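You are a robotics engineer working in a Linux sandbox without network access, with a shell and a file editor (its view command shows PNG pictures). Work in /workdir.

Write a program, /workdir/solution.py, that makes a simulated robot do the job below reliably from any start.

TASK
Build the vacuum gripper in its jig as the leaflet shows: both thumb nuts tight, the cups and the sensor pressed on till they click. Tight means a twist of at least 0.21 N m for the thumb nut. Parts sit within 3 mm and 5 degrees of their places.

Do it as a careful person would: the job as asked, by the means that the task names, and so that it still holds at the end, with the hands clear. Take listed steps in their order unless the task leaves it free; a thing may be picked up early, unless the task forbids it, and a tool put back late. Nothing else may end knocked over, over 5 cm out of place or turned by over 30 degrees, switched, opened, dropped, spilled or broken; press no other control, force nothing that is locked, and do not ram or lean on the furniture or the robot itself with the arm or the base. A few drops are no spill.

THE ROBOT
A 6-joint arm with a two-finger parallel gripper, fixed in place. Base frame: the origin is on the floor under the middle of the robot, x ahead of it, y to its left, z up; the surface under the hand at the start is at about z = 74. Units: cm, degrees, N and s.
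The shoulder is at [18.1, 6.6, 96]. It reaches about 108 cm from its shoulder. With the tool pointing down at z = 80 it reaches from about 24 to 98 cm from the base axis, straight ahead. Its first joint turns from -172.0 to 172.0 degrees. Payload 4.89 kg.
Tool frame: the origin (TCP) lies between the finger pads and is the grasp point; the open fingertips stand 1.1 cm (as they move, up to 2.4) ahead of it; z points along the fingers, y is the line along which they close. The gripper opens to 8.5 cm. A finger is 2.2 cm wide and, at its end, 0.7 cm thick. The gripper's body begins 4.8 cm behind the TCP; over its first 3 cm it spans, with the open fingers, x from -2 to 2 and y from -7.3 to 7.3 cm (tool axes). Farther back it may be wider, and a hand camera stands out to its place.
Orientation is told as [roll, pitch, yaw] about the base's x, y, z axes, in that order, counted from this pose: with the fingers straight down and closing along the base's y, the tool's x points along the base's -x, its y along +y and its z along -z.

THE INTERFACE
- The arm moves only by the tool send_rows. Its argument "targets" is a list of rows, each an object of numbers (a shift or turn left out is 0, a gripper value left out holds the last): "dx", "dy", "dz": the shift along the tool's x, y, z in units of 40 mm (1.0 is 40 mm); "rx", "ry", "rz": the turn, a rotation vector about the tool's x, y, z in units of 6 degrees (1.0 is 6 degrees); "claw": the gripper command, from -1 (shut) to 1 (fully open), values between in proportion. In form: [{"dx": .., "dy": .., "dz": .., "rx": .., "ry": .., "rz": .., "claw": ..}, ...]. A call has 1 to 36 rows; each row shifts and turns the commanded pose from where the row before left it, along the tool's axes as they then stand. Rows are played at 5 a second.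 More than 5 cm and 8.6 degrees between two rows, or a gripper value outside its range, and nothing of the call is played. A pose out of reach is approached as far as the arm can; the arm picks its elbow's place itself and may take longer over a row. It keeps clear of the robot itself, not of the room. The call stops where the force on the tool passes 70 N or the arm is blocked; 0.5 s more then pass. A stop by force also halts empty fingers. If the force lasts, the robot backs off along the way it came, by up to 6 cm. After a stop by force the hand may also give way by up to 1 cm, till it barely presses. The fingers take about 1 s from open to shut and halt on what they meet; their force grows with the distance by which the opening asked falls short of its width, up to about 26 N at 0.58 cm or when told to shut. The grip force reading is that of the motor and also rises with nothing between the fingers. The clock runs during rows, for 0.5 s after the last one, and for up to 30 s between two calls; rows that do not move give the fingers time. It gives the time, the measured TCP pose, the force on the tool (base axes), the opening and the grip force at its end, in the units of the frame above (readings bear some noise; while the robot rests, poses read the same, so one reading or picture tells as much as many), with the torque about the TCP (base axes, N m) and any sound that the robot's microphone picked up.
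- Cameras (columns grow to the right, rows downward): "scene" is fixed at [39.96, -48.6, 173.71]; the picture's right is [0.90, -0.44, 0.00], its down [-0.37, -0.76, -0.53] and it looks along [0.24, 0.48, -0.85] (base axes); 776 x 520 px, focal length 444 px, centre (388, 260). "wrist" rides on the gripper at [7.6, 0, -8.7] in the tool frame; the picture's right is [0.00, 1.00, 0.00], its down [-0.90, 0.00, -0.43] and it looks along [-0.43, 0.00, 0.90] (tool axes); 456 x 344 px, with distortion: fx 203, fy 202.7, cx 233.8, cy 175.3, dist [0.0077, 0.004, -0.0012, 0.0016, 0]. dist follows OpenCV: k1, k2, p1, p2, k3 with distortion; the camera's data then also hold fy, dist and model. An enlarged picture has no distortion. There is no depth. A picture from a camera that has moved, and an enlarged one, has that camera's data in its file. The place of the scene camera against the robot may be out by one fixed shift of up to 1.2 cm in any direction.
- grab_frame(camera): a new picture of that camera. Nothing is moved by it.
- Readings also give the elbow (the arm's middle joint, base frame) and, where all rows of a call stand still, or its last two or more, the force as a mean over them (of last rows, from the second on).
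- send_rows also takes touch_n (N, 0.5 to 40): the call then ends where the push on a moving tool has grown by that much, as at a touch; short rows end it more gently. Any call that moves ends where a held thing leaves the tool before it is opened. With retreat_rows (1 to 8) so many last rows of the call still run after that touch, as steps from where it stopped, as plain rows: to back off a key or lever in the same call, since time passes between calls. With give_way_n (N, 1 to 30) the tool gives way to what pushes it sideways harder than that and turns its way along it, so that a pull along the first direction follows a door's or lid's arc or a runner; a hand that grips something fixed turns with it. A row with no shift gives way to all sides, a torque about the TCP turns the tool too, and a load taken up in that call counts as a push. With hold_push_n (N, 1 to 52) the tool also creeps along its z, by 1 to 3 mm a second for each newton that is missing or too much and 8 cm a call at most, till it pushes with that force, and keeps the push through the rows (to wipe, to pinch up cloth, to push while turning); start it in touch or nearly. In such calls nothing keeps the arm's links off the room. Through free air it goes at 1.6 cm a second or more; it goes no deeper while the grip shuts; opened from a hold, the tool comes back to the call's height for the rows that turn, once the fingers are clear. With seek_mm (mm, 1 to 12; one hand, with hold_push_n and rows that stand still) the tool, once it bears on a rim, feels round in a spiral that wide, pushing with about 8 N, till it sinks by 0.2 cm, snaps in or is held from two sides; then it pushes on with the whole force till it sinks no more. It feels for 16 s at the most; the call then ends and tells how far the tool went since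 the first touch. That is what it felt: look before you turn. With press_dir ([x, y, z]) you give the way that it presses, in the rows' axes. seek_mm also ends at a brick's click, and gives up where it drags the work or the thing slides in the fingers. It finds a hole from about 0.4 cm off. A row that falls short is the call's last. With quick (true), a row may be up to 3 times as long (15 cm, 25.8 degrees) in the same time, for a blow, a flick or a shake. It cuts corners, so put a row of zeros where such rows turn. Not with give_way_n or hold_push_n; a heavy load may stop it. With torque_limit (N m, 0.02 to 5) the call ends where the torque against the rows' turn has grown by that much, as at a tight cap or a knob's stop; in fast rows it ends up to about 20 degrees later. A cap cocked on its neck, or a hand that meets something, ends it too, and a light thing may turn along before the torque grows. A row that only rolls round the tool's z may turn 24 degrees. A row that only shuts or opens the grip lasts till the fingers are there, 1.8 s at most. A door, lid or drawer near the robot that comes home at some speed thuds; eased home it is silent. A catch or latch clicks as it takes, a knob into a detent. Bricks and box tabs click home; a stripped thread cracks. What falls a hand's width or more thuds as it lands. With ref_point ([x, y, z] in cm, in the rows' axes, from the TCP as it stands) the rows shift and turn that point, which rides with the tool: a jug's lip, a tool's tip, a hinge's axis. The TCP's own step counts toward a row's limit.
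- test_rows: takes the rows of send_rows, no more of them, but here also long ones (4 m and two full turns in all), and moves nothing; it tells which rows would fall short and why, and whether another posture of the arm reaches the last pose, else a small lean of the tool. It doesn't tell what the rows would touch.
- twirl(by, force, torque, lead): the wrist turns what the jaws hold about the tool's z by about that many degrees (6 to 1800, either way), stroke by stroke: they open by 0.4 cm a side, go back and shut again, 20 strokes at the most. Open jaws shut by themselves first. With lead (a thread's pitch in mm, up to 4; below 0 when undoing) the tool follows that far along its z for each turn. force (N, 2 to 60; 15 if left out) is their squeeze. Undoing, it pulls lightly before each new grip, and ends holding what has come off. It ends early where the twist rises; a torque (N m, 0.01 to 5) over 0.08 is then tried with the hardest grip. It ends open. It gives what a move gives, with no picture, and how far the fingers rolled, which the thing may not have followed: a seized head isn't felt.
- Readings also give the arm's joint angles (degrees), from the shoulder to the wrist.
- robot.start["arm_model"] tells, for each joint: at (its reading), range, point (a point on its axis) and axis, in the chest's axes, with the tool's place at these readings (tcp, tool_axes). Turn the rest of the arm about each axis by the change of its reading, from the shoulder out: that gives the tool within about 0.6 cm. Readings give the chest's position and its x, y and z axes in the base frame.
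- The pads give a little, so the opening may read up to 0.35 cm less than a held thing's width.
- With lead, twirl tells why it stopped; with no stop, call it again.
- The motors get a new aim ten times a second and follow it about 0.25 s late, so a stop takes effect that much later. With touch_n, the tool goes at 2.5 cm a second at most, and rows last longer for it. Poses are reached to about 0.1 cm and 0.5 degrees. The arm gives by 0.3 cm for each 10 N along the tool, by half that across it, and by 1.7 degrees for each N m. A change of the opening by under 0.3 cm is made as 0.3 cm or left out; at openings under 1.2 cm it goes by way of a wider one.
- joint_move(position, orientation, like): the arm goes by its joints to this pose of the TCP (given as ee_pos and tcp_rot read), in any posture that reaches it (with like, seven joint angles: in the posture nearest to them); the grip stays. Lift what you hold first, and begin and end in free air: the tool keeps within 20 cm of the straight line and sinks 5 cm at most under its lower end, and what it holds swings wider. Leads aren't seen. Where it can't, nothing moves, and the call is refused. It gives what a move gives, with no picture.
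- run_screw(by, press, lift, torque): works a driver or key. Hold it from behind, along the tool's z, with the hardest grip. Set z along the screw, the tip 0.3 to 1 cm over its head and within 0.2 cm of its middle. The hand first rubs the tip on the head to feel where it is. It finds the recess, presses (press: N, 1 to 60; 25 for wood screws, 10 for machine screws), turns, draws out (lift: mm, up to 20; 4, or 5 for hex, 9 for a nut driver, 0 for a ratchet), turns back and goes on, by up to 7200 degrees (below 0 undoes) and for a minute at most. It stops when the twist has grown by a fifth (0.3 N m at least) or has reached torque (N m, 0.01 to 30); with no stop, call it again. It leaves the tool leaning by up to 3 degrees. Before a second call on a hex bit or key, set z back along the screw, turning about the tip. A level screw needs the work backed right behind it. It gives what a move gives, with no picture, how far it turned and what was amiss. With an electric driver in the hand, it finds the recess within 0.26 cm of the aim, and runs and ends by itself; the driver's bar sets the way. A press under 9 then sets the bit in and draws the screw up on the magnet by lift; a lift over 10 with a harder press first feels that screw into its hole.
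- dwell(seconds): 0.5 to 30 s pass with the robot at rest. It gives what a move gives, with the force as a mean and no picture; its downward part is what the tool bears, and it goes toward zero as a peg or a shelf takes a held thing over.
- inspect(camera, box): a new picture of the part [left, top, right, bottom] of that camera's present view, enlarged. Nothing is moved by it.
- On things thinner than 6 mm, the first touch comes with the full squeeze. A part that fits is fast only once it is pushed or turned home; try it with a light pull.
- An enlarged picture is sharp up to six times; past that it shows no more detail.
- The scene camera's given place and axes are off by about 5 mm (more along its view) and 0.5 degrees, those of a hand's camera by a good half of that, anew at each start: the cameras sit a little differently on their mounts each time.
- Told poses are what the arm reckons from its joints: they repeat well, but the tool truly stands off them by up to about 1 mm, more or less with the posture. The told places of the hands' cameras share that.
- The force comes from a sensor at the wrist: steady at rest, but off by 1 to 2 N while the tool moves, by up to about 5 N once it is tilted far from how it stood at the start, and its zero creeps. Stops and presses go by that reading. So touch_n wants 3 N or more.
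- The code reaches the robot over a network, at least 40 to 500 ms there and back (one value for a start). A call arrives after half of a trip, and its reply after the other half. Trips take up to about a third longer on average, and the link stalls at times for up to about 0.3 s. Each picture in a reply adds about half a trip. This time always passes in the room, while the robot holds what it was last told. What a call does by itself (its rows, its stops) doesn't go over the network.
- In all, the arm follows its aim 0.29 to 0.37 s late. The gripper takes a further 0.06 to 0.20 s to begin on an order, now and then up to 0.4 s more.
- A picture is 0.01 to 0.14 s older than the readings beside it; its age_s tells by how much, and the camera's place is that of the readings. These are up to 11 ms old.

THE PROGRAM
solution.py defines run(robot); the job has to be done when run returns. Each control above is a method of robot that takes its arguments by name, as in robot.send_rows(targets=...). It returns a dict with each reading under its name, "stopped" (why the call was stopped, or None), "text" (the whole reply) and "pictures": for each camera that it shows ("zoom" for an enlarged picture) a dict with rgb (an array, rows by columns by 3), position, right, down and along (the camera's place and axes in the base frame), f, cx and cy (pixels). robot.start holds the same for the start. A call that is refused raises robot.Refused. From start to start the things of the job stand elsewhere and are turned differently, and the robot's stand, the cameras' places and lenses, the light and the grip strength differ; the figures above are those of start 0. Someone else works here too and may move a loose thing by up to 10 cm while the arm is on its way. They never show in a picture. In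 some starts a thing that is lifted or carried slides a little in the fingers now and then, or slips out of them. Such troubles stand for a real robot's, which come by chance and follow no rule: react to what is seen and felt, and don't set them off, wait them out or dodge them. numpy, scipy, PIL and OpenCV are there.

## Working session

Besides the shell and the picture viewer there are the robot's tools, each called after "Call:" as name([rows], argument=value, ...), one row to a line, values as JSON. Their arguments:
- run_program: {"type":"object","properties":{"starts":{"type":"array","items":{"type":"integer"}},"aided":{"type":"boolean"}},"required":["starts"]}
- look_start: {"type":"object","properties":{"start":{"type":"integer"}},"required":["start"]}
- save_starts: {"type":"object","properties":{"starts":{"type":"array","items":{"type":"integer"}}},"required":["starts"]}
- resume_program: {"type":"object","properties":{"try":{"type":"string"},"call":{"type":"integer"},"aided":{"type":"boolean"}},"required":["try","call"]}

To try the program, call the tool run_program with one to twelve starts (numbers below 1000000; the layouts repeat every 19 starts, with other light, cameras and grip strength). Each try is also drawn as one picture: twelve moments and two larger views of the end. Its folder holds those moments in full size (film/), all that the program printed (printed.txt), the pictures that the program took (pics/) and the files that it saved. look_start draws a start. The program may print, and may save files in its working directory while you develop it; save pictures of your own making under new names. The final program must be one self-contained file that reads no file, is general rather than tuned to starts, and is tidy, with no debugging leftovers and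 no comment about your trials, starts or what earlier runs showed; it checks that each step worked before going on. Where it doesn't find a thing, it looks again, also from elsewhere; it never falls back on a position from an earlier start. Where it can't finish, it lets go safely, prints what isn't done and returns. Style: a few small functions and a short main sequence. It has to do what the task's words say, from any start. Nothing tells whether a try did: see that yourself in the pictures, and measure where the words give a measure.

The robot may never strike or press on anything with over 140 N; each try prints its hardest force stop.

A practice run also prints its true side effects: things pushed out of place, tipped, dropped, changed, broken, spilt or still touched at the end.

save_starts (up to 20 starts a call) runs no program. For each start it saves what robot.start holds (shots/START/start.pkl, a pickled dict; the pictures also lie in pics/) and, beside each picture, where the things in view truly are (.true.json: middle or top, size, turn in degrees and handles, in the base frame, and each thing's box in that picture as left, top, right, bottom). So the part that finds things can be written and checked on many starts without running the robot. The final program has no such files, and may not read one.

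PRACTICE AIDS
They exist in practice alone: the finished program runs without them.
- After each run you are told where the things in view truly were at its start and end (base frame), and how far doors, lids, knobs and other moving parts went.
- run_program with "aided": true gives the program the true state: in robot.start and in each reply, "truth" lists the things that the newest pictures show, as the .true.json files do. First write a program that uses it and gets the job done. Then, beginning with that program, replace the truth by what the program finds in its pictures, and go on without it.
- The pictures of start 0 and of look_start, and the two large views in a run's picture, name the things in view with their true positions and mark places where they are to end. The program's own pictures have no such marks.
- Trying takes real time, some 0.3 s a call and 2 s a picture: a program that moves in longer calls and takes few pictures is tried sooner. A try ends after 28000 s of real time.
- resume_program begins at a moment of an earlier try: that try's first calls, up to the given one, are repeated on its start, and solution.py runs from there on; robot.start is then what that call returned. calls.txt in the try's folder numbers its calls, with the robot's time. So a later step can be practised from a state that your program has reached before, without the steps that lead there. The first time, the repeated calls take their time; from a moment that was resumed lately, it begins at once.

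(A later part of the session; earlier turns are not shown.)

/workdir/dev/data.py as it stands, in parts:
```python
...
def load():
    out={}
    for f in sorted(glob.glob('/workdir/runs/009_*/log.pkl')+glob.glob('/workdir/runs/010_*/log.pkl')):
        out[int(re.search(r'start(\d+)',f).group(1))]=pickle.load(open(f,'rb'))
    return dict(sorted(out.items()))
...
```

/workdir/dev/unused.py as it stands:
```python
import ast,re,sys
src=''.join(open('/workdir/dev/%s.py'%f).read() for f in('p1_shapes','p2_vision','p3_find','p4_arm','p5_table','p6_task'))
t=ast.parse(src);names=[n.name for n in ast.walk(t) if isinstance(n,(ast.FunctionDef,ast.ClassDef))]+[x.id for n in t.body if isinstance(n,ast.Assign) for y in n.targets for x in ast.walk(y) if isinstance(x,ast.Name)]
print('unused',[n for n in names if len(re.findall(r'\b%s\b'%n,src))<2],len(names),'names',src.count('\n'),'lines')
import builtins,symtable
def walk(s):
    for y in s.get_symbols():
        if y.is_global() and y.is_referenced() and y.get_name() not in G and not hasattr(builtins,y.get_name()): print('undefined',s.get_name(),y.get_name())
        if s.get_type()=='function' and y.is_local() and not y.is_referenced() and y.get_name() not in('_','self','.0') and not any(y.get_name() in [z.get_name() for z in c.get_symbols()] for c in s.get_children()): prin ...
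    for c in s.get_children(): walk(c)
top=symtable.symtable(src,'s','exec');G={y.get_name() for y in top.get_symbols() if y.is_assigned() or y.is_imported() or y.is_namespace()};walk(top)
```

```bash
cd /workdir && cat dev/p5_table.py
```

```text
# ---------------------------------------------------------------- the table: what is where, and ways through it

Grip = namedtuple('Grip', 'width tips')  # tips: how far above the part's foot the fingertips come
GRIPS = dict(flange=Grip(4.8, 1.2), gasket=Grip(4.8, -.5), manifold=Grip(4.8, .8), ejector=Grip(1.2, 2.05),
             filter=Grip(1.2, 2.05), beam=Grip(3.6, .15), stem=Grip(1.2, 1.5), keeper=Grip(2.8, -.3),
             nut=Grip(2.8, .3), cup=Grip(2.7, .9), sensor=Grip(1.8, 1.2))
# point: between the fingertips; span: the room that the part needs between them before they shut;
# final: the part can be built in with this grip
Option = namedtuple('Option', 'cost rotation point width span final')
Grasp = namedtuple('Grasp', 'score pose width opening final')
APPROACH = 3.2
PLAYS = (1.3, 0), (.7, .35)  # how much wider than the part the fingers open, and what that costs
CALIBRATION_VIEWS = (-90, 22, 0), (-60, 30, 15), (0, 24, -20), (90, 24, 20), (90, 32, 0), (90, 21, -10)


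def grasp_options(part):
    """Ways to take a part.

    A part that lies or stands on its head is taken aslant, so that it can be turned by a right angle.
    Ways that cost 1 or more only serve to move the part to a better place."""
    (width, tips), slant, size = GRIPS[part.kind], tilt(part.pose), part.shape.size
    if is_round(part.kind) and 40 < slant < 140:
        toward_top = turn(z=heading(part.pose @ turn(y=-90)))
        for pitch, flip in itertools.product((45, 40, 50, 0, 20, -20, -45), (0, 180)):
            point = apply(part.pose, [0, 0, max(size[2] / 2 + .2, 1.2)]) if pitch > 30 else part.middle
            rotation = toward_top @ turn(y=pitch) @ turn(z=flip) @ DOWN
            yield Option(0 if pitch > 30 else 1, rotation, point + rotation[:3, 2] * .6, width, width, False)
        for pitch, flip, aside in itertools.product((0, 20, -20, 45, -45), (0, 180), (0, -.8, .8)):
            rotation = toward_top @ turn(z=90) @ turn(y=pitch) @ turn(z=flip) @ DOWN
            point = part.middle + apply(rotation, [aside, 0, .6])
            yield Option(1.3 + abs(aside) / 4, rotation, point, size[2], size[2], False)
        return
    yaws = range(-120, 121, 5) if is_round(part.kind) else heading(righting(part.pose) @ part.pose) + np.array([0, 180])
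    pitches = (-45, 45, 0, -20, 20) if slant >= 140 else (0, -12, 12, -20, 20, -28, 28, -35, 35, -40, -45, 45)
    places = (0, -2.5, 2.5, -5, 5) if is_long(part.kind) else (0,) if is_round(part.kind) else (0, -1.5, 1.5)
    lying = inv(righting(part.pose)) if 6 < slant < 140 else np.eye(4)
    for yaw, pitch, lean, along in itertools.product(yaws, pitches, (0, 4, 8), places):
        corner = 1.1 * np.sin(np.radians(abs(pitch)))  # how much lower a slanting fingertip's corner comes
        point = apply(part.pose, [along, 0, max(tips, corner - .5)])
        rotation = outward(lean, point) @ lying @ turn(z=yaw) @ turn(y=pitch) @ DOWN
        if slant >= 140:
            point = part.middle + rotation[:3, 2] * .5
        elif part.kind == 'nut':  # so low that slanting fingers must reach down beside it with their corners
            point = point + rotation[:3, 0] * rotation[2, 0]
        final = slant < 2.5 and not pitch and not lean
        cost = 0 if final or slant >= 140 and abs(pitch) == 45 else 1 + abs(pitch) / 60
        unevenness = width * abs(rotation[:3, 1] @ lying[:3, 2]) / size[2]
        cost += abs(wrap(yaw)) / 900 + abs(along) / 15 + lean / 16 + 2 * unevenness
        yield Option(cost, rotation, point, width, width, final)


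def last_resorts(part):
    """Ways to get a round part out of a tight place, from any side: the pads swing it into line as they shut."""
    wires = part.wires
    for yaw, pitch, roll in itertools.product(range(-120, 121, 15), (0, -20, 20, -35, 35, -50, 50), (0, -20, 20)):
        rotation = turn(z=yaw) @ turn(x=roll) @ turn(y=pitch) @ DOWN
        skew = np.degrees(np.arcsin(min(abs(rotation[:3, 1] @ part.pose[:3, 2]), 1)))
        width, skew = (part.shape.size[2], 2 * (90 - skew)) if skew > 60 else (GRIPS[part.kind].width, skew)
        for aside in (0, -.7, .7) if skew < 46 else ():
            point = part.middle + apply(rotation, [aside, 0, .5])
            x, y, _ = ((wires - point) @ rotation[:3, :3]).T
            cost = 3.5 + skew / 40 + abs(pitch) / 90 + abs(roll) / 40 + abs(aside) / 4
            yield Option(cost, rotation, point, width, max(width, 2 * abs(y[abs(x) < 1.3]).max()), False)


def gripped(part, pose):
    """The part in the tool frame once the pads have centred it and laid it flat between them."""
    load = Thing(part.kind, inv(pose) @ part.pose)
    if is_round(part.kind):
        axis = load.pose[:3, 2]
        aligned = axis * ([0, 1, 0] if abs(axis[1]) > .87 else [1, 0, 1])
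        spin = Rotation.align_vectors(aligned, axis)[0].as_rotvec()
    else:
        side = load.pose[:3, 1] * np.sign(load.pose[1, 1])
        spin = np.cross(side, [0, 1, 0]) * [side[1] > .97, 0, 1]
    nudge(load, np.r_[0, 0, 0, np.degrees(spin)])
    nudge(load, np.r_[0, -load.middle[1], 0, 0, 0, 0])
    return load


class Table:
    """The fixtures, the parts that are built in and those that lie loose, and the arm among them."""

    def __init__(self, arm):
        self.arm, self.level, self.jig = arm, 74.0, None
        self.fixtures, self.loose, self.failed_grasps = [], [], []
        self.done, self.stack = 0, np.eye(4)  # how many steps are done, and the pose of what they have built

    def seat(self, step):
        """The pose that the step's part has when it is home."""
        return self.stack @ shift(step.x, 0, step.z)

    @property
    def fixed(self):
        return self.fixtures + [Thing(step.kind, self.seat(step)) for step in STEPS[:self.done]]

    def others(self, skip=None):
        return self.fixed + [part for part in self.loose if part is not skip]

    def room(self, pose, opening, skip=None):
        """The least gap that the hand, its load and the wrist would have, up to 2 cm; skip is a part to be taken."""
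        things, load = self.others(skip), self.arm.load
        bodies = [hand_at(pose, opening)] + ([Thing(load.kind, pose @ load.pose)] if load and not skip else [])
        joints = wrist_joints(pose)
        return min(*(clearance(body, things) for body in bodies), joints[:, 2].min() - self.level - 7,
                   *(thing.nearest(joints, 8.5) - 6.5 for thing in things))

    def is_clear(self, path, opening, growth):
        """Whether a path keeps its distance; near its ends it may be as tight as they are."""
        poses = [pose for a, b in zip(path, path[1:]) for pose in between(a, b, 1.5)]
        gone = np.r_[0, np.cumsum([norm((a - b)[:3, 3]) for a, b in zip(poses, poses[1:])])]
        first, last = self.room(path[0], opening), self.room(path[-1], opening)
        needed = np.minimum(first + (gone - 4).clip(0) * growth, last + (gone[-1] - gone - 4).clip(0) * growth) - .15
        return all(self.room(pose, opening) > min(gap, 1.8) for pose, gap in zip(poses[::-1], needed[::-1]))

    def ways(self, start, goal, lowest):
        """Paths: straight, over a bridge of growing height, and those that first back out along the fingers."""
        if min(start[2, 3], goal[2, 3]) > self.level + 9 or norm((start - goal)[:2, 3]) < 5:
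            yield [start, goal]
        for out, back in ((0, 0), (6, 0), (0, 6), (6, 6)):
            a, b = start @ shift(z=-out), goal @ shift(z=-back)
            if (not out or in_reach(a)) and (not back or in_reach(b)):
                for z in np.arange(max(a[2, 3], b[2, 3], self.level + lowest), self.level + 42, 2):
                    yield [start, a, raised(a, z), raised(b, z), b, goal]

    def travel(self, goal, opening=None, lowest=9):
        """Goes to a pose by the lowest way that is clear."""
        for growth, path in itertools.product((.33, .05), self.ways(self.arm.pose, goal, lowest)):
            if self.is_clear(path, opening or self.arm.opening, growth):
                return self.arm.move(*[b for a, b in zip(path, path[1:]) if not np.allclose(a, b)], opening=opening)
        raise Setback('there is no clear way')

    def back_off(self, height):
        """Raises the hand, straight up or back along its fingers, whichever is clearly freer."""
        arm = self.arm
        goals = raised(arm.pose, arm.pose[2, 3] + height), arm.pose @ shift(z=height / arm.pose[2, 2])
        up, back = (np.mean([min(self.room(pose, arm.opening), .5) for pose in between(arm.pose, goal, .7)])
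                    for goal in goals)
        arm.move(goals[bool(back > up + .05 and in_reach(goals[1]))], step=1.2)

    def carry(self, goal):
        """Brings the load low over the table to the jig's side, and from there up and across to the goal."""
        arm = self.arm
        x, y, _ = apply(inv(self.stack), arm.held.middle)
        end = inv(self.stack) @ goal @ arm.load.pose
        stops = [end[0, 3]] if abs(y) > 8 else [np.copysign(19, x), end[0, 3]] if abs(x) > 16 else []
        for stop in stops:
            for z in range(2, int(end[2, 3]), 2):
                aside = shift(*(np.array([stop, np.copysign(11, y), z]) - end[:3, 3]))
                pose = self.stack @ aside @ end @ inv(arm.load.pose)
                if in_reach(pose) and self.room(pose, arm.opening) > 1.8:
                    self.travel(pose, lowest=0)
                    break
        self.travel(goal, lowest=0)

    def face(self, target, distance, yaw=0, sight=15, pitch=0, opening=None):
        """Brings the wrist camera to about that distance from the target."""
        for back, lean, spin in itertools.product((0, 5, 12, 20), range(0, 45, 4), (yaw, bearing(target))):
            rotation = outward(lean, target) @ turn(z=spin) @ DOWN @ turn(y=pitch)
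            eye = target - (distance + back) * (rotation @ turn(y=-sight))[:3, 2]
            pose = shift(*(eye - apply(rotation, self.arm.mount[:3, 3]))) @ rotation
            if in_reach(pose, 80) and self.room(pose, opening or self.arm.opening) > 1.9:
                return self.travel(pose, opening)
        raise Setback('there is no place to look from')

    # ---- looking

    def locate_jig(self):
        self.arm.move(raised(self.arm.pose, self.level + 36), opening=WIDE)
        for x, y in ((72, 0), (66, -25), (66, 25), (85, 0), (55, 0)):
            self.face(np.array([x, y, self.level]), 48, sight=10)
            view = self.arm.picture()
            self.jig = find_jig(view, self.level)
            if self.jig:
                self.fixtures = [self.jig, Thing('racks', self.jig.pose), Thing('rests', self.jig.pose)]
                self.fixtures.append(find_leaflet([view], self.jig))
                return
        raise Defeat('the jig is not in sight')

    def survey(self, aside=0, distance=38):
        """Looks over the whole table; returns the pictures."""
        views = []
        for ahead, way in ((-16, 1), (13, -1)):
            for left in (-39, -13, 14, 41)[::way]:
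                self.face(self.jig.pose[:3, 3] + [ahead + aside / 2, left + aside, 0], distance, sight=8, opening=WIDE)
                views.append(self.arm.picture(.18, 0, .84, .66))
        if not self.done:
            self.fixtures[-1] = find_leaflet(views[4:], self.jig)
        for view in views:
            self.update(view)
        return views

    def calibrate(self, survey):
        """Finds how the camera sits on the hand and where exactly the jig is, and goes over the survey again."""
        arm, nest = self.arm, apply(self.jig.pose, [[x, y, 2] for x in (-8, 8) for y in (-5, 5)])
        for back in (0, 4, 8):
            views = []
            for yaw, distance, pitch in CALIBRATION_VIEWS:
                self.face(nest.mean(0), distance + back, yaw, 20, pitch)
                views.append(arm.look(nest, 2))
            arm.correction = fit_camera(views, self.jig, self.loose, arm.correction)
            if support(views, self.jig, self.loose) > .78 - back / 50:
                break
        else:
            raise Defeat('the jig cannot be measured')
        self.level, self.stack, self.loose = self.jig.pose[2, 3], self.jig.pose, []
        for thing in self.fixtures[1:3]:
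            thing.pose = self.jig.pose
        for view in survey:
            view.pose = view.told @ arm.correction
            self.update(view)

    def update(self, view):
        still = [part for part in self.loose if not is_gone(view, part)]
        self.loose = merge(still, detect(view, self.level, self.fixed, {step.kind for step in STEPS[self.done:]}))

    def scan(self, spot, distance=30, yaw=0, pitch=0):
        """Looks at a place and what is round it."""
        self.face(spot, distance, yaw, 10, pitch, WIDE)
        self.update(self.arm.picture(.15, 0, .87, .72))

    def scan_jig(self):
        """Looks on the jig and under what stands in it, from the front and from the back."""
        for pitch, x in itertools.product((30, -25), (-8, 8)):
            self.scan(apply(self.jig.pose, [x, 0, 2]), 26, 0, pitch)

    def examine(self, part, yaw=0):
        """Looks at a loose part from close by; returns it as it is found there, or None, and the picture."""
        self.face(part.middle, 21 + part.shape.size[0] / 2.5, yaw)
        view = self.arm.look(part.corners, 4)
        part.merit = 0 if is_round(part.kind) else .9 + fit([view], part, [.3, .3, .3, 2, 2, 2], self.others(part))
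        if part.merit < 1.6:
            self.loose.remove(part)
        self.update(view)
        for other in self.loose:
            if other.kind == part.kind and norm(other.middle - part.middle) < 2 + part.shape.size[0] / 8:
                return other, view
        self.scan(part.middle, 30, yaw - np.copysign(60, yaw))
        return None, view

    def sight_stack(self, view, count, spread, *hiding):
        """Fits the pose of the first so many parts, which have some play in the jig."""
        if count:
            stack = Thing('stack', self.stack, stack_shape(count))
            fit([view], stack, [spread, spread, .001, .001, .001, 5 * spread], [self.jig, *hiding], .15 + 1.6 * spread)
            self.stack = stack.pose

    def sight_whole(self):
        """Measures the jig and what is built in it against each other, in one picture from above."""
        stack = Thing('stack', self.stack, stack_shape(self.done))
        self.face(stack.middle, 32, side_yaw(self.arm.pose), 12)
        view = self.arm.look(np.vstack([self.jig.corners, stack.corners]), 1)
        fit([view], self.jig, [.15, .15, .001, .001, .001, .75], [stack])
        self.sight_stack(view, self.done, .2)

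    # ---- taking and putting down

    def clear_fingertips(self, pose, width, opening, part):
        """The grasp's pose, raised a little if the fingertips would meet what the part lies on; or None."""
        lift = max(0, self.level + .1 - hand_at(pose, width).wires[:, 2].min())
        while in_reach(shift(z=lift + 2) @ pose) and in_reach(shift(z=lift) @ pose):
            gap = min(self.room(shift(z=lift) @ pose, at, part) for at in (width, opening))
            if gap > .12:
                return shift(z=lift) @ pose
            lift += max(.14 - gap, .1)
            if lift > .7:
                break

    def plan_grasp(self, part, yaw=None, least=-9):
        """The grasp with the most room and the best view for its cost, or None."""
        options = [*grasp_options(part), *(last_resorts(part) if is_round(part.kind) else ())]
        options.sort(key=lambda option: option.cost)
        best = None
        for (cost, rotation, point, width, span, final), (play, penalty) in itertools.product(options, PLAYS):
            opening = span + play
            if 1.2 - cost - penalty <= least:
                continue
            pose = self.clear_fingertips(tips_at(point, rotation, width), width, opening, part)
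            if pose is None:
                continue
            way = [pose @ shift(z=-back) for back in (0, APPROACH / 2, APPROACH)]
            gap, eye = min(self.room(at, opening, part) for at in way), apply(way[-1], self.arm.mount[:3, 3])
            cost += .5 * any(thing.nearest(line(eye, part.middle, .4)[:-3], .4) < .4 for thing in self.others(part))
            cost += .7 * sum(norm((pose - old)[:3, 3]) < 1.5 and norm(rotvec(inv(old) @ pose)) < 25
                             for old in self.failed_grasps)
            cost += 0 if yaw is None else min(abs(lean_and_yaw(pose)[3] - yaw) / 60, .2)
            score = min(gap, 1.2) - cost - penalty
            if gap > .12 and score > least and in_reach(way[-1]) and clearance(hand_at(pose, opening), [part]) > .1:
                best, least = Grasp(score, pose, width, opening, final), score
        return best

    def measure(self, views, part):
        """Fits a loose part to pictures from two sides; False if it does not fit them."""
        others = self.others(part)
        lying, propped = 40 < tilt(part.pose) < 140, part.wires[:, 2].min() > self.level + .15
        roll = 8 if lying or part.kind == 'keeper' else 3 * (propped or tilt(part.pose) % 180 > 1) + .01
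        pitch = 8 if is_long(part.kind) else roll
        spread, axes = [.5, .5, .6 if pitch > 1 else .02, roll, pitch, 3], turn(z=heading(part.pose))
        moves = shifts([1, 0, 0], np.linspace(-2.1, 2.1, 8)) if is_long(part.kind) else np.outer((-4, 4), np.eye(6)[5])
        fit_again(views, part, moves, spread, others, .5, axes)
        if not is_gone(views[1], part) and fit_propped(views, part, self.level, others):
            fit_again(views, part, moves, spread, others, .3, axes)
        if part.kind in ('ejector', 'filter') and is_upside_down(views[1], part):
            part.pose = part.pose @ shift(z=part.shape.size[2]) @ turn(x=180)
        hidden = len(views[1].outline(part, others)[0]) < 25
        return hidden or support(views[1:], part, others) > .4 and not is_gone(views[1], part)

    def approach(self, part, yaw=None):
        """Brings the open fingers over a loose part; returns the grasp, which counts as failed till it has held."""
        grasp = self.plan_grasp(part, yaw)
        if not grasp:
            raise Setback(f'there is no room to take the {part.kind}')
        self.failed_grasps.append(grasp.pose)
        self.travel(grasp.pose @ shift(z=-APPROACH), grasp.opening)
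        return grasp

    def take(self, part, view):
        """Grips a loose part that the view shows, and lifts it; True if it can be built in with this grip."""
        arm = self.arm
        self.approach(part)
        if not self.measure([view, arm.look(part.corners, 1)], part):
            self.loose.remove(part)
            raise Setback(f'the {part.kind} is not where it was')
        grasp = self.approach(part, lean_and_yaw(self.failed_grasps.pop())[3])
        arm.move(grasp.pose, step=1, touch_n=6)
        if norm((arm.pose - grasp.pose)[:3, 3]) > .4:
            raise Setback(f'the fingers met something at the {part.kind}')
        if part.shape.size[2] < 1 and -gripped(part, arm.pose).middle[2] + finger_tip(grasp.width) < .35:
            arm.rise(-1, step=.15, touch_n=3)  # a thin part only holds with the fingertips down on what it lies on
        arm.grip(0)
        self.loose.remove(part)
        if abs(arm.opening - grasp.width) > .5:
            arm.grip(grasp.opening)
            raise Setback(f'the fingers missed the {part.kind}')
        self.failed_grasps.pop()
        arm.load = gripped(part, arm.pose)
        rolls = [[0, 0, 0, roll, 0, 0] for roll in (-30, -15, 15, 30) if tilt(part.pose) > 6 and is_long(part.kind)]
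        spread = np.array([.08, .04, .03, .3, .3, .3]) * (1 if grasp.final else 4)
        self.sight_load(arm.look(arm.held.corners, .5), rolls, spread)
        self.back_off(2)
        return grasp.final

    def sight_load(self, view, moves, spread):
        """Fits the load's pose in the fingers; returns how well it fits."""
        held = self.arm.held
        share = fit_again([view], held, moves, spread, self.fixed, .2, self.arm.pose)
        self.arm.load.pose = inv(self.arm.pose) @ held.pose
        return share

    def follow_slide(self, view, farthest=2):
        """Finds the load again if it has slid along the fingers; returns how well it fits."""
        slides = shifts([0, 0, np.sign(farthest)], np.arange(.25, abs(farthest) + .1, .25))
        return self.sight_load(view, slides, [.05, .03, .12, .2, .6, .2])

    def is_leaning(self, part):
        """Whether it is the keeper with one long edge on the table; the fingers would tip it up."""
        return part.kind == 'keeper' and abs(part.pose[2, 1]) > .2 and part.middle[2] < self.level + 1.9

    def lay_flat(self, strip):
        """Pushes a leaning strip over with shut fingers."""
        side = strip.pose[:3, 2] * [1, 1, 0] / norm(strip.pose[:2, 2])
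        ways = (side, -side) if abs(strip.pose[2, 1]) > .95 else (side,)
        for lean, along, way, yaw in itertools.product((0, 8, 16), (0, -2, 2), ways, (0, 180)):
            point = np.r_[apply(strip.pose, [along, 0, .3])[:2], max(strip.corners[:, 2].max() - 1.3, self.level + .75)]
            pose = tips_at(point, outward(lean, point) @ turn(z=heading(strip.pose) + yaw) @ DOWN, 0)
            start, end = shift(*-3.4 * way) @ pose, shift(*.5 * way) @ pose
            if all(in_reach(at, 80) and self.room(at, 0, strip) > .15 for at in (start, pose, end)):
                self.travel(shift(z=APPROACH) @ start, .1)
                self.arm.move(start, end, step=.5, touch_n=8)
                return self.arm.rise(APPROACH)
        raise Setback(f'there is no room to lay the {strip.kind} flat')

    def plan_rest(self):
        """Where the hand has to go to put its load on free table, nearer to upright if it can be, and easy to take."""
        held, pose, width = self.arm.held, self.arm.pose, self.arm.opening
        upright = righting(held.pose)
        over = [turn(*pose[:3, 1] * angle) for angle in (-90, 90)] if tilt(held.pose) > 140 else []
        spots = [self.jig.pose[:3, 3] + [x, y, 0] for x in (-13, -18, -23) for y in range(-40, 41, 4)]
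        spots.sort(key=lambda spot: norm(spot - held.middle) + 3 * max(0, norm((spot - SHOULDER)[:2]) - 72))
        for space, swing, spot in itertools.product((2.0, 1.2, .7), (upright, *over, np.eye(4)), spots):
            rotation = shift(*-(swing @ held.pose)[:3, 3]) @ swing @ held.pose
            most_drop = .35 if is_round(held.kind) and swing is upright else max(.7, 1.9 - space)
            for spin in (0, 45, -45, 90, -90, 135, -135, 180):
                part = resting(held.kind, turn(z=spin) @ rotation, spot)
                goal = part.pose @ inv(self.arm.load.pose)
                drop = self.level + .05 - hand_at(goal, width).wires[:, 2].min()
                if drop > most_drop or tilt(goal @ DOWN) > 56:
                    break
                if (part.corners[:, 0].min() > self.jig.pose[0, 3] - 28 and in_reach(goal, 78)
                        and clearance(part, self.others(), 4) > 1.7 * space
                        and self.room(goal, width + 1.2) > space - .1
                        and (space < 1 or not is_round(held.kind) or self.plan_grasp(part, least=.5))):
                    return shift(z=max(drop, 0)) @ goal
        raise Setback(f'there is no room to put the {held.kind} down')

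    def put_down(self):
        """Leaves the load on free table and draws the hand back."""
        arm, goal = self.arm, self.plan_rest()
        self.travel(shift(z=2) @ goal)
        arm.move(shift(z=-.15) @ goal, step=.3, touch_n=4)
        part = arm.held
        arm.relax()
        arm.release()
        self.loose.append(part)
        part.merit = 1.7
        arm.move(arm.pose @ shift(z=-APPROACH), step=1.5)
```

```bash
cd /workdir && cat dev/p6_task.py
```

```text
# ---------------------------------------------------------------- the job

PRESS, TWIST = 26, .3  # N on a cup or the sensor; N m on a nut
PITCH, THREAD = 1.25, .8  # the studs' pitch in mm; how far above its seat a nut takes the thread
WHOLE_THREAD = 2120  # a nut that has turned by more than this has run all the way down
PRESSED_ON = 'cup', 'sensor'


def wanted(table, kind):
    """The best seen loose parts of the kind, and whether they are as many as are still needed."""
    needed = sum(step.kind == kind for step in STEPS[table.done:])
    parts = sorted((part for part in table.loose if part.kind == kind), key=lambda part: -part.merit)[:needed]
    return parts, len(parts) == needed


def check_doubtful(table):
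    for part in sorted(table.loose, key=lambda part: part.merit)[:6]:
        if part in table.loose and (part.merit < 1.6 or part not in wanted(table, part.kind)[0]):
            table.examine(part)


def easiest(table, parts):
    """The part to take first and the hand's yaw for it; one that has fallen onto the work comes before the others."""
    grasps = {part: grasp for part in parts if (grasp := table.plan_grasp(part))}
    if not grasps:
        return parts[0], 0
    part = max(grasps, key=lambda part: grasps[part].score + 3 * (part.middle[2] > table.level + 3))
    return part, lean_and_yaw(grasps[part].pose)[3]


def find(table, kind):
    """A loose part of the kind and a close picture of it; searches first while any such part is missing."""
    searches = [lambda: check_doubtful(table), lambda: table.survey(7, 34), table.scan_jig,
                lambda: table.survey(-7, 42), lambda: table.survey(0, 28)]
    for _ in range(15):
        parts, complete = wanted(table, kind)
        if searches and not complete:
            searches.pop(0)()
        elif parts:
            part, view = table.examine(*easiest(table, parts))
            if part:
                return part, view
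    raise Defeat(f'no {kind} is to be found')


def make_room(table, part):
    """Moves aside a loose neighbour that keeps the fingers from a part."""
    for other in sorted(table.loose, key=lambda other: clearance(part, [other], 8)):
        if other is not part and clearance(part, [other], 8) < 5 and table.plan_grasp(other):
            other, view = table.examine(other)
            if other:
                table.take(other, view)
                table.put_down()
            return
    raise Setback(f'there is no room to take the {part.kind}')


def fetch(table, kind):
    """Ends with a part of the kind in a grip that it can be built in with."""
    for _ in range(6):
        part, view = find(table, kind)
        if table.is_leaning(part):
            table.lay_flat(part)
        elif not table.plan_grasp(part):
            make_room(table, part)
        elif table.take(part, view):
            return
        else:
            table.put_down()
    raise Setback(f'the {kind} cannot be got into a good grip')


def line_up(table, step):
    """Holds the load just over its place, after a look at both."""
    arm, load = table.arm, table.arm.load
    over = table.seat(step) @ shift(z=step.entry + 2)
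    if is_round(load.kind):
        load.pose = load.pose @ turn(z=-heading(DOWN @ load.pose))
    flips = [load.pose @ turn(z=angle) for angle in (0, 180)]
    load.pose = min(flips, key=lambda pose: abs(lean_and_yaw(over @ inv(pose))[3] - lean_and_yaw(arm.pose)[3] - 10))
    table.carry(over @ inv(load.pose))
    view = arm.look(np.vstack([arm.held.corners, arm.held.corners - [0, 0, 2.5]]), .5)
    if table.follow_slide(view) < .35 or tilt(DOWN @ load.pose) > 8:
        raise Setback(f'the {load.kind} has slid in the fingers')
    table.sight_stack(view, table.done, .06, arm.held)
    arm.settle(table.seat(step) @ shift(z=step.entry + .35) @ inv(load.pose))


def height(table, step):
    """How far the load is above its seat."""
    return (inv(table.seat(step)) @ table.arm.held.pose)[2, 3]


def lower(table, step):
    """Lowers the load as far as the fingers can go with it, feeling for the hole where it meets a rim."""
    arm = table.arm
    overhang = finger_tip(arm.opening) - arm.load.pose[2, 3]
    end = THREAD if step.kind == 'nut' else (overhang + .3) * (overhang > -.05)
    for _ in range(3):
        arm.rise(end - .15 - height(table, step), step=.3, touch_n=7)
        stuck = height(table, step)
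        if stuck > end + .22:
            arm.play([{}] * 3, hold_push_n=9)
        if height(table, step) > max(end + .7, stuck - .3):
            arm.play([{}] * 4, hold_push_n=10, seek_mm=3)
        arm.relax()
        if height(table, step) < end + .7:
            return
        if height(table, step) > stuck - .15:
            break
    raise Setback(f'the {step.kind} does not go in')


def push_till_click(arm, force=PRESS, **options):
    arm.sounds.clear()
    arm.play([{}] * 8, hold_push_n=force, **options)
    arm.relax()
    return any('snap' in sound or 'click' in sound for sound in arm.sounds)


def press_home(table, step):
    """Presses the load on till it clicks, and lets go."""
    arm = table.arm
    arm.rise(.2 - height(table, step), step=.3, touch_n=5)
    on_rim = height(table, step) > step.entry - .12
    load, arm.load = arm.load, None
    if not (on_rim and push_till_click(arm, seek_mm=2) or push_till_click(arm)):
        arm.load = load
        table.follow_slide(arm.look(arm.held.corners, 1), -1)
        if height(table, step) < step.entry + .15:
            arm.release()
        raise Setback(f'the {step.kind} did not click')
    arm.release()


def hand_over(table, point, opening):
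    """The upright hand's pose, its fingers across the jig, with its fingertips at the point."""
    return tips_at(point, turn(z=side_yaw(table.arm.pose) + heading(table.stack) - 90) @ DOWN, opening)


def press_top(table, part, force):
    """Presses with shut fingers on a part that sits loosely on its place; True if it clicks."""
    arm, top = table.arm, hand_over(table, apply(part.pose, [0, 0, part.shape.size[2]]), 0)
    table.travel(shift(z=1) @ top, .1)
    arm.settle(shift(z=.5) @ top)
    clicked = push_till_click(arm, force)
    arm.rise(3, step=1.5)
    return clicked


def screw_down(table, nut):
    """Turns a nut that sits on its stud till the twist stops it; returns by how much."""
    arm, grip = table.arm, hand_over(table, apply(nut.pose, [0, 0, GRIPS['nut'].tips]), 2.8)
    if arm.pose[2, 3] > grip[2, 3] + 1:
        table.travel(shift(z=2.5) @ grip, 4)
    arm.settle(grip)
    turned = 0
    for _ in range(6):
        reply = arm.read(arm.robot.twirl(by=1800, force=20, torque=TWIST, lead=PITCH))
        turned += reply.get('fingers rolled', 0)
        if 'torque asked for' in reply['text']:
            arm.read(arm.robot.twirl(by=90, force=20, torque=TWIST + .08, lead=PITCH))
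            arm.rise(4, step=1.5)
            return turned
    raise Setback('the nut does not get tight')


def look_at_seat(table, step, yaw):
    """A close picture of the step's place, by which the stack's pose is brought up to date."""
    table.face(apply(table.seat(step), [0, 0, 1]), 17 + SHAPES[step.kind].size[2], yaw, 26)
    view = table.arm.look(Thing(step.kind, table.seat(step)).corners, 3 if is_round(step.kind) else 1)
    table.sight_stack(view, table.done + 1, .15)
    return view


def is_home(table, step, part):
    return bool(part) and abs((inv(table.seat(step)) @ part.pose)[2, 3]) < .35 and tilt(part.pose) < 3


def seen_at_seat(table, step, expected=False):
    """The step's part as it is seen on or over its seat, or None. One picture does if it shows it home as expected."""
    views, lifts = [], shifts([0, 0, 1], np.arange(.4, step.entry + .4, .4))
    for yaw in np.array([1, -1]) * side_yaw(table.arm.pose):
        views.append(look_at_seat(table, step, yaw))
        part = Thing(step.kind, table.seat(step))
        share = fit_again(views, part, lifts, [.1, .1, .3, .5, .5, .3], table.fixed, .25)
        if min(shows_paint(view, part, table.fixed) for view in views) < .4:
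            share = 0
        if expected and share > .7 and is_home(table, step, part):
            break
    if share and not is_round(step.kind):
        share += fit_propped(views, part, table.level, table.fixed)
    return part if share > (.45 if expected and not is_round(step.kind) else .65) else None


def tighten(table, step, nut):
    """Screws a nut home. The twist may rise early, so short of the whole thread a new grip has to confirm it."""
    for _ in range(4):
        turned = screw_down(table, nut)
        nut = seen_at_seat(table, step, turned > WHOLE_THREAD) or nut
        if turned > WHOLE_THREAD or turned < 30 and is_home(table, step, nut):
            return
    raise Setback('the nut is tight before it is down')


def build_in(table, step):
    """Brings the load home and lets go."""
    arm = table.arm
    line_up(table, step)
    if step.kind in PRESSED_ON:
        press_home(table, step)
    else:
        lower(table, step)
        foot = np.r_[arm.held.pose[:2, 3], table.seat(step)[2, 3] + THREAD]
        arm.release()
        if step.kind == 'nut':
            return tighten(table, step, Thing('nut', shift(*foot)))
    arm.rise(4, step=1.5)
    if not is_home(table, step, seen_at_seat(table, step, True)) and step.kind not in PRESSED_ON:
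        raise Setback(f'the {step.kind} is not home')


def finish_in_place(table, step):
    """Fastens the step's part if it has come to rest on its place; True if it is home. Else it counts as loose."""
    part = seen_at_seat(table, step)
    if not part:
        return False
    table.loose = [other for other in table.loose if part.distance(other.middle) > 0]
    if step.kind == 'nut':
        tighten(table, step, part)
        return True
    for force in (PRESS, PRESS + 6) if step.kind in PRESSED_ON else ():
        if part and press_top(table, part, force):
            return True
        part = seen_at_seat(table, step)
    if part and not is_home(table, step, part):
        part.merit = 2
        table.loose = merge(table.loose, [part])
    return is_home(table, step, part)


def recover(table):
    """Gets the hand into free air, empty, and takes a new look at what was under it."""
    arm = table.arm
    spot = np.r_[arm.pose[:2, 3], table.level]
    if not arm.load and .3 < arm.opening < 5:
        arm.release()
    if arm.pose[2, 3] < table.level + 16:
        table.back_off(5)
    arm.move(raised(arm.pose, max(arm.pose[2, 3] + 1, table.level + 16)), step=1.5)
    if arm.load:
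        table.follow_slide(arm.look(arm.held.corners, 1))
        table.put_down()
    else:
        table.scan(spot)


def do(table, step):
    for attempt in range(14):
        try:
            if attempt:
                recover(table)
                if finish_in_place(table, step):
                    return
            fetch(table, step.kind)
            return build_in(table, step)
        except Setback as setback:
            print(f'Trying again: {setback}.')
    raise Defeat(f'the {step.kind} could not be built in')


def square_up(table):
    """Brings the gripper back in line by an outer cup if it has been pushed askew; the jig leaves it some play."""
    arm = table.arm
    for _ in range(3):
        table.sight_whole()
        askew = {cup: (inv(table.jig.pose) @ table.seat(cup))[1, 3] for cup in (STEPS[-5], STEPS[-2])}
        cup = max(askew, key=lambda cup: abs(askew[cup]))
        if abs(askew[cup]) < .15:
            return
        look_at_seat(table, cup, side_yaw(arm.pose))
        push = -askew[cup] - np.copysign(.17, askew[cup])  # cup and stem give a little before the rest follows
        grip = hand_over(table, apply(table.seat(cup), [0, push, GRIPS['cup'].tips]), 2.8)
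        table.travel(shift(z=2.5) @ grip, 4.6)
        arm.settle(grip)
        arm.grip(2.5)
        arm.release()
        arm.rise(4, step=1.5)


def withdraw(table):
    """Puts down what is still held and takes the hand clear."""
    arm = table.arm
    with contextlib.suppress(Setback):
        if arm.load:
            recover(table)
    with contextlib.suppress(Setback):
        if arm.load:
            arm.rise(table.level - arm.held.corners[:, 2].min(), step=.4, touch_n=4)
            arm.release()
    with contextlib.suppress(Setback):
        arm.move(raised(arm.pose, table.level + 30))


def run(robot):
    table = Table(Arm(robot))
    try:
        table.locate_jig()
        table.calibrate(table.survey())
        for step in STEPS:
            do(table, step)
            table.done += 1
        square_up(table)
        print('The gripper is built.')
    except (Setback, Defeat, robot.Refused) as trouble:
        print(f'Stopped: {trouble}. Not built in:', ', '.join(step.kind for step in STEPS[table.done:]))
    withdraw(table)
```

```bash
cd /workdir && cat dev/p4_arm.py; cat dev/build.sh dev/mkresume.sh dev/resume.py dev/drop.py dev/sum.sh dev/story.sh; awk 'length>120' dev/p*.py; python3 dev/unused.py | grep -v "unused local"
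```

```text
# ---------------------------------------------------------------- the arm

SHOULDER = np.array([6, 0, 96])
REACH = 81.2  # from the shoulder to the forearm's end, with the elbow a little bent


class Setback(Exception):
    """Something went wrong; it may be tried again."""


class Defeat(Exception):
    """The job cannot be finished."""


def bearing(point):
    return np.degrees(np.arctan2(point[1], point[0] - SHOULDER[0]))


def outward(angle, point):
    """The turn that leans downward fingers away from the robot."""
    return turn(z=bearing(point)) @ turn(y=-angle) @ turn(z=-bearing(point))


def lean_and_yaw(pose):
    """The hand's lean as a rotation vector, and its yaw as the last joint can take it."""
    lean = -rotvec(righting(pose @ DOWN))
    ahead = bearing(wrist_joints(pose)[-1])
    return np.r_[lean, ahead + wrap(heading(turn(*-lean) @ pose @ DOWN) - ahead)]


def side_yaw(pose):
    """The nearer of the two yaws at which the fingers close across the jig."""
    return np.copysign(90, lean_and_yaw(pose)[3])


def wrist_joints(pose):
    """The middles of the wrist's three housings, from the hand back to the forearm."""
    last = pose[:3, 3] - 24.2 * pose[:3, 2]
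    azimuth = np.radians(bearing(last)) - np.arcsin(13.3 / max(norm((last - SHOULDER)[:2]), 13.3))
    side = np.array([-np.sin(azimuth), np.cos(azimuth), 0])
    link = np.cross(side, pose[:3, 2])
    middle = last + 10 * link / norm(link)
    return np.array([last, middle, middle - 13.3 * side])


def in_reach(pose, limit=REACH):
    forearm_end = wrist_joints(pose)[-1]
    return 18 < norm(forearm_end - SHOULDER) < limit and abs(lean_and_yaw(pose)[3] - bearing(forearm_end)) < 150


def raised(pose, z):
    """The pose at another height, drawn in toward the robot if it has to be."""
    pose = shift(z=z - pose[2, 3]) @ pose
    while norm(wrist_joints(pose)[-1] - SHOULDER) > REACH:
        pose = shift(*apply(turn(z=bearing(pose[:3, 3])), [-.5, 0, 0])) @ pose
    return pose


def between(start, goal, step):
    """Poses along the straight way, both ends included."""
    a, b = (np.r_[pose[:3, 3], lean_and_yaw(pose)] for pose in (start, goal))
    count = int(max(norm((b - a)[:3]) / step, (norm((b - a)[3:6]) + abs((b - a)[6])) / 8)) + 1
    return [shift(*v[:3]) @ turn(*v[3:6]) @ turn(z=v[6]) @ DOWN for v in np.linspace(a, b, count + 1)]


def row(start, goal):
    change = inv(start) @ goal
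    return dict(zip(('dx', 'dy', 'dz', 'rx', 'ry', 'rz'), map(float, np.r_[change[:3, 3] / 4, rotvec(change) / 6])))


def claw(opening):
    return dict(claw=float(np.clip(2 * opening / WIDE - 1, -1, 1)))


class Arm:
    """The robot's controls in terms of poses.

    load is the part in the fingers, posed in the tool frame; span is the opening with which they took it."""

    def __init__(self, robot):
        self.robot, self.load, self.span, self.sounds = robot, None, WIDE, []
        self.read(robot.start)
        exact = self.pose.copy()
        exact[:3, :3] = Rotation.from_matrix(np.transpose(robot.start['arm_model']['tool_axes'])).as_matrix()
        self.lens = robot.start['pictures']['wrist']
        self.mount, self.correction = inv(exact) @ camera_pose(self.lens), np.eye(4)

    def read(self, reply):
        roll, pitch, yaw = reply['tcp_rot']
        self.pose = shift(*reply['ee_pos']) @ turn(z=yaw) @ turn(y=pitch) @ turn(x=roll) @ DOWN
        self.opening, self.force = reply['width'], np.array(reply['contact_force'])
        self.sounds += [text for text in reply['text'].splitlines() if text.startswith('heard')]
        return reply

    @property
    def held(self):
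        """The load as it stands in the room."""
        return Thing(self.load.kind, self.pose @ self.load.pose)

    def play(self, rows, **options):
        """Plays rows; True if they ran to their end. Only rows that feel their way are expected to stop."""
        for first in range(0, len(rows), 36):
            stopped = self.read(self.robot.send_rows(targets=rows[first:first + 36], **options))['stopped']
            lost = self.opening < .3 or 'left the tool' in str(stopped)
            if self.load and (lost or self.opening < self.span - .25):
                kind, self.load, self.span = self.load.kind, None if lost else self.load, self.opening
                raise Setback(f'the {kind} slipped')
            if stopped and not options:
                raise Setback(f'the arm was stopped: {stopped}')
            if stopped:
                return False
        return True

    def move(self, *poses, step=3.5, opening=None, **options):
        """Moves straight from pose to pose, with a pause at each corner."""
        rows = []
        for start, goal in zip((self.pose, *poses), poses):
            way = between(start, goal, step)
            rows += [{}] * bool(rows) + [row(a, b) for a, b in zip(way, way[1:])]
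        if opening:
            rows[0].update(claw(opening))
        return self.play(rows, **options)

    def rise(self, height, step=1.0, **options):
        return self.move(shift(z=height) @ self.pose, step=step, **options)

    def settle(self, goal):
        """Goes to a pose near by as exactly as the arm can."""
        for tolerance in (.04, .05, .06, .08, .1):
            if not self.move(goal, step=.5, touch_n=8):
                raise Setback('something is in the way')
            if norm((self.pose - goal)[:2, 3]) < tolerance and norm(rotvec(inv(goal) @ self.pose)) < 9 * tolerance:
                return

    def relax(self):
        """Takes the push off the tool."""
        if self.force[2] > 3:
            self.rise(.04 * self.force[2])

    def grip(self, opening):
        self.span = self.read(self.robot.send_rows(targets=[claw(opening)]))['width']

    def release(self):
        self.load = None
        self.grip(self.opening + 1.2)

    def picture(self, left=0, top=0, right=1, bottom=1):
        """A part of the wrist camera's view, given in shares of its width and height."""
        height, width = self.lens['rgb'].shape[:2]
        box = [int(round(edge)) for edge in (left * width, top * height, right * width, bottom * height)]
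        picture = self.robot.inspect(camera='wrist', box=box)['pictures']['zoom']
        return View(picture, self.pose @ self.mount, self.correction, hand_at(self.pose, self.opening))

    def look(self, points, margin):
        """An enlarged picture that takes in the points."""
        lens = self.lens
        q = apply(inv(self.pose @ self.mount @ self.correction), points)
        depth, size = q[:, 2:].clip(3), np.array(lens['rgb'].shape[1::-1])
        shares = (q[:, :2] / depth * lens['f'] + [lens['cx'], lens['cy']]) / size
        pad = margin * lens['f'] / depth / size
        low, high = (shares - pad).min(0).clip(0, 1), (shares + pad).max(0).clip(0, 1)
        span = max((high - low).max(), 1 / 6)
        low = ((low + high - span) / 2).clip(0, 1 - span)
        return self.picture(*low, *(low + span))
#!/bin/bash
# dev/build.sh [final | extra files...]
cd /workdir
cat dev/p1_shapes.py dev/p2_vision.py dev/p3_find.py dev/p4_arm.py dev/p5_table.py dev/p6_task.py > solution.py
if [ "$1" != final ]; then cat dev/dbg.py "$@" >> solution.py; fi
python3 -m py_compile solution.py && wc -l solution.py
#!/bin/bash
# dev/mkresume.sh run step stop [extra files] -> solution.py that resumes
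cd /workdir
python3 -c "
import base64;print('STATE=%r;STEP,STOP=$2,$3'%base64.b64encode(open('runs/$1/state%02d.pkl'%$2,'rb').read()))" > tmp/cfg2.py
shift 3; dev/build.sh "$@" tmp/cfg2.py dev/resume.py

# ======== DEV ONLY: resume at a step of an earlier run (needs FROM, STEP, STOP)
def run(robot):
    import base64;st=pickle.loads(base64.b64decode(STATE))
    arm=Arm.__new__(Arm);arm.robot,arm.load,arm.sounds,arm.span=robot,None,[],8.5;arm.read(robot.dwell(seconds=.5))
    arm.lens=robot.grab_frame(camera='wrist')['pictures']['wrist'];arm.mount,arm.correction=st['mount'],st['corr']
    table=Table(arm);table.level,table.stack,table.done=st['level'],st['stack'],st['done']
    for k in('fixtures','loose'):
        for kind,pose,merit in st[k]: t=Thing(kind,pose);t.merit=merit;getattr(table,k).append(t)
    table.jig=table.fixtures[0]
    try:
        recover(table)
        if finish_in_place(table,STEPS[STEP]): table.done+=1
        for step in STEPS[table.done:STOP]: do(table,step);table.done+=1
        if STOP==19: square_up(table)
        print('ok')
    except (Setback,Defeat) as e: print('Stopped',e)
    withdraw(table)

# ======== DEV ONLY: practice drops
import random
DROP=dict(phase=None,now=None,kinds=KINDS,left=0)
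RNG=[None];TRUTH=[[]]
NAMES=dict(flange='flange',gasket='gasket',manifold='manifold',ejector='ejector',filter='filter',beam='beam',stem='stem',keeper='keeper',nut='nut',cup='suction cup',sensor='sensor')
_play=Arm.play
def play(self,rows,**o):
    if self.load and DROP['left'] and DROP['phase']==DROP['now'] and any(any(k!='claw' for k in r) for r in rows):
        if DROP['skip']>0: DROP['skip']-=1;return _play(self,rows,**o)
        k=RNG[0].randrange(min(len(rows),30));rows=[dict(r) for r in rows[:k+2]];rows[k].update(claw(self.opening+1.5))
        kind=self.load.kind;self.load=None;DROP['left']-=1
        self.read(self.robot.send_rows(targets=rows+[{}]));log('DROPPED',kind,DROP['phase'],'row',k,ps(self.pose@DOWN))
        self.grip(0);DROP['kind']=kind;choose();raise Setback('test drop')
    return _play(self,rows,**o)
Arm.play=play
def choose():
    DROP['phase']=RNG[0].choice(['carry','carry','carry','settle']);DROP['skip']=RNG[0].choice([0,1,1]) if DROP['phase']=='carry' else 0
def phase(owner,name):
    f=getattr(owner,name)
    def g(*a,**k):
        DROP['now']=name
        try: return f(*a,**k)
        finally: DROP['now']=None
    setattr(owner,name,g)
phase(Table,'carry');phase(Arm,'settle')
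_do2=do
def do(table,step):
    if not RNG[0]:
        RNG[0]=random.Random(SEED+int(table.jig.pose[0,3]*1000))
        insp=table.arm.robot.inspect
        class R:
            def __init__(s,r): s.r=r
            def __getattr__(s,n): return getattr(s.r,n)
            def inspect(s,**k):
                o=s.r.inspect(**k);TRUTH[0]=o.get('truth') or [];return o
        table.arm.robot=R(table.arm.robot)
    if table.done>=STOP: raise Defeat('test over')
    DROP['left']=TIMES*(step.kind in DROP['kinds']);DROP['kind']=None;choose()
    try: _do2(table,step);log('RESULT ok',sh(step),DROP['left'])
    except Defeat as e:
        log('RESULT FAILED',sh(step),e)
        if not is_round(step.kind): raise
        withdraw(table)
_upd2=Table.update
def update(self,view):
    _upd2(self,view)
    if DROP.get('kind'):
        t=[(x['centre'],x['tilt'],x['yaw']) for x in TRUTH[0] if NAMES[DROP['kind']] in x['name']]
        if t: log('truth',DROP['kind'],t)
Table.update=update
if QUICK_NUT:
    _sd=screw_down
    def screw_down(table,nut):
        r=table.arm.robot
        class Q:
            def __getattr__(s,n): return getattr(r,n)
            def twirl(s,**k):
                o=dict(r.twirl(**dict(k,by=400)));log('keys',[k for k in o if k not in SKIP]);o['text']+='\ntorque asked for';o['fingers rolled']=2000;return o
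        table.arm.robot=Q()
        try: return _sd(table,nut)
        finally: table.arm.robot=r
#!/bin/bash
# dev/sum.sh 012 -> setbacks with context
for d in /workdir/runs/$1_*; do echo "== $(basename $d) $(grep -c 'since the first touch' $d/log.txt) seeks; $(grep '^> do' $d/log.txt | tail -1)"; grep -n -B${2:-1} -E '!!|< is_home False' $d/log.txt | cut -c1-${3:-170} | head -${4:-24}; done
#!/bin/bash
# dev/story.sh run from to : compact story of takes
sed -n "$2,$3p" /workdir/runs/$1/log.txt | grep -E "< examine|fit measure|fit sight_load|< take|plan_rest|!!|is_upside_down True|DROPPED|truth|> (survey|scan_jig|make_room|lay_flat|press_top|screw_down)|< finish" | awk '
/truth/{ if (nt++<0) next; sub(/ *truth [a-z]* /,"T "); print substr($0,1,TW); next }
{sub(/^ */,""); gsub(/fit /,""); gsub(/ d \[[^]]*\] \[[^]]*\]/,""); gsub(/Setback/,""); printf "%s; ", $0} /plan_rest|!!|take True/{print ""}' TW=${4:-0} | grep -v '^$' | sed 's/-0\.0/0/g; s/ 0\.0/ 0/g; s/|0\.0/|0/g; s/< examine /E /g; s/measure [a-z]*/M/g; s/sight_load [a-z]*/L/g; s/< plan_rest/R/g; s/< take //g; s/< is_upside_down True/UPS/g' | tr -d '\r'
unused [] 197 names 1586 lines
```

```bash
cd /workdir; ls runs/029_start107 | head -50; python3 -c "
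import pickle
for k in (9,10,11):
    try:
        s=pickle.load(open('runs/029_start107/state%02d.pkl'%k,'rb'));print(k,s['call'],s['done'])
    except Exception as e: print(k,e)
"; grep -n -E '^> do|!!' runs/029_start107/log.txt | tail -30; tail -5 runs/029_start107/calls.txt
```

```text
calls.txt
d001_update.jpg
d002_fit_propped_flange.jpg
d003_fit_propped_flange.jpg
d004_update.jpg
d005_update.jpg
d006_fit_propped_manifold.jpg
d007_fit_propped_manifold.jpg
d008_fit_propped_flange.jpg
d009_fit_propped_flange.jpg
d010_update.jpg
d011_fit_propped_beam.jpg
d012_fit_propped_beam.jpg
d013_fit_propped_flange.jpg
d014_fit_propped_flange.jpg
d015_update.jpg
d016_update.jpg
d017_update.jpg
d018_update.jpg
d019_offsets_alone_jig.jpg
d020_offsets_alone_jig.jpg
d021_offsets_alone_jig.jpg
d022_offsets_alone_jig.jpg
d023_offsets_alone_jig.jpg
d024_offsets_alone_jig.jpg
d025_update.jpg
d026_fit_propped_flange.jpg
d027_fit_propped_flange.jpg
d028_update.jpg
d029_update.jpg
d030_fit_propped_manifold.jpg
d031_fit_propped_manifold.jpg
d032_fit_propped_flange.jpg
d033_fit_propped_flange.jpg
d034_update.jpg
d035_fit_propped_beam.jpg
d036_fit_propped_beam.jpg
d037_fit_propped_flange.jpg
d038_fit_propped_flange.jpg
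d039_update.jpg
d040_update.jpg
d041_fit_propped_flange.jpg
d042_fit_propped_flange.jpg
d043_update.jpg
d044_update.jpg
d045_examine_flange.jpg
d046_update.jpg
d047_measure_flange.jpg
d048_sight_load_flange.jpg
d049_sight_load_flange.jpg
9 214 9
10 272 10
11 [Errno 2] No such file or directory: 'runs/029_start107/state11.pkl'
85:> do  flange@0 t65 r223
126:> do  gasket@0 t115 r295
168:> do  manifold@0 t149 r353
213:> do  ejector@-1.7 t189 r443
253:> do  filter@0 t214 r484
295:> do  ejector@1.7 t241 r522
337:> do  beam@0 t273 r562
384:> do  stem@-12 t304 r611
426:> do  stem@-8.2 t330 r642
467:> do  stem@8.2 t356 r674
489: !! line_up Setback('the stem slipped')
526: !! line_up Setback('the stem slipped')
587:> do  stem@12 t453 r801
593: !! make_room Setback('there is no room to take the stem')
617: !! make_room Setback('there is no room to take the stem')
640: !! make_room Setback('there is no room to take the stem')
663: !! make_room Setback('there is no room to take the stem')
686: !! make_room Setback('there is no room to take the stem')
709: !! make_room Setback('there is no room to take the stem')
732: !! make_room Setback('there is no room to take the stem')
755: !! make_room Setback('there is no room to take the stem')
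778: !! make_room Setback('there is no room to take the stem')
801: !! make_room Setback('there is no room to take the stem')
824: !! make_room Setback('there is no room to take the stem')
847: !! make_room Setback('there is no room to take the stem')
870: !! make_room Setback('there is no room to take the stem')
893: !! make_room Setback('there is no room to take the stem')
894:!! do Defeat('the stem could not be built in')
402 700.7 s send_rows
403 700.8 s inspect
404 705.0 s send_rows
405 705.1 s inspect
406 707.8 s send_rows
```

```bash
cd /workdir && cp solution.py bak/clean_v4b_check.py && dev/mkresume.sh 029_start107 10 12
```

```text
1687 solution.py
```

Call:
resume_program(try="029_start107", call=272)

```text
start 107: the program ran to its end; ended at 1038 s after 111 calls; force stops 0; side effects: none; picture: runs/030_start107/film.png
truly, at the start (base frame, cm): arm flange middle [53.8, 18.5, 78.5], turned -109.0 degrees; flat gasket middle [77.5, 34.0, 75.2], turned -89.0 degrees; vacuum manifold middle [74.9, 47.8, 75.3], turned 17.0 degrees; gripper beam middle [91.6, 13.1, 74.6], turned 86.0 degrees; keeper strip middle [93.5, -28.6, 75.3], turned -87.0 degrees; ejector cartridge middle [72.9, -38.9, 75.6], turned 135.0 degrees; filter cartridge middle [51.7, -23.6, 75.6], turned 100.0 degrees; ejector cartridge middle [80.7, -45.2, 75.6], turned -155.0 degrees; cup stem middle [65.0, 2.6, 76.2], turned -39.0 degrees; cup stem middle [69.8, -16.8, 76.2], turned -86.0 degrees; cup stem middle [63.7, -23.5, 76.2], turned 158.0 degrees; cup stem middle [74.7, -23.9, 76.2], turned 30.0 degrees; thumb nut middle [72.6, -1.5, 74.7], turned -145.0 degrees; thumb nut middle [84.9, 35.7, 74.7], turned -6.0 degrees; suction cup middle [87.0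, -19.8, 75.2], turned -95.0 degrees; suction cup middle [80.8, -49.3, 75.2], turned -172.0 degrees
truly, at the end (base frame, cm): arm flange middle [82.0, -3.1, 79.5], turned -90.0 degrees; flat gasket middle [82.1, -3.1, 77.5], turned -90.0 degrees; vacuum manifold middle [82.1, -3.1, 79.0], turned 90.0 degrees; gripper beam middle [82.1, -3.0, 80.9], turned 91.0 degrees; keeper strip middle [93.5, -28.6, 75.3], turned -87.0 degrees; ejector cartridge middle [82.1, -4.8, 79.9], turned -135.0 degrees; filter cartridge middle [82.1, -3.1, 79.8], turned -170.0 degrees; ejector cartridge middle [82.1, -1.4, 79.8], turned 179.0 degrees; cup stem middle [79.5, 5.0, 76.1], turned -169.0 degrees; cup stem middle [82.2, -11.3, 82.8], turned 5.0 degrees; cup stem middle [82.1, -15.1, 82.8], turned -111.0 degrees; cup stem middle [82.0, 5.1, 82.8], turned -158.0 degrees; thumb nut middle [72.6, -1.5, 74.7], turned -145.0 degrees; thumb nut middle [84.9, 35.7, 74.7], turned -6.0 degrees; suction cup middle [87.0, -19.8, 75.2], turned -95.0 degrees; suction cup middle [80.8, -49.3, 75.2], turned -172.0 degrees
Trying again: the fingers missed the stem.
Trying again: the fingers missed the stem.
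Stopped no stem is to be found
```

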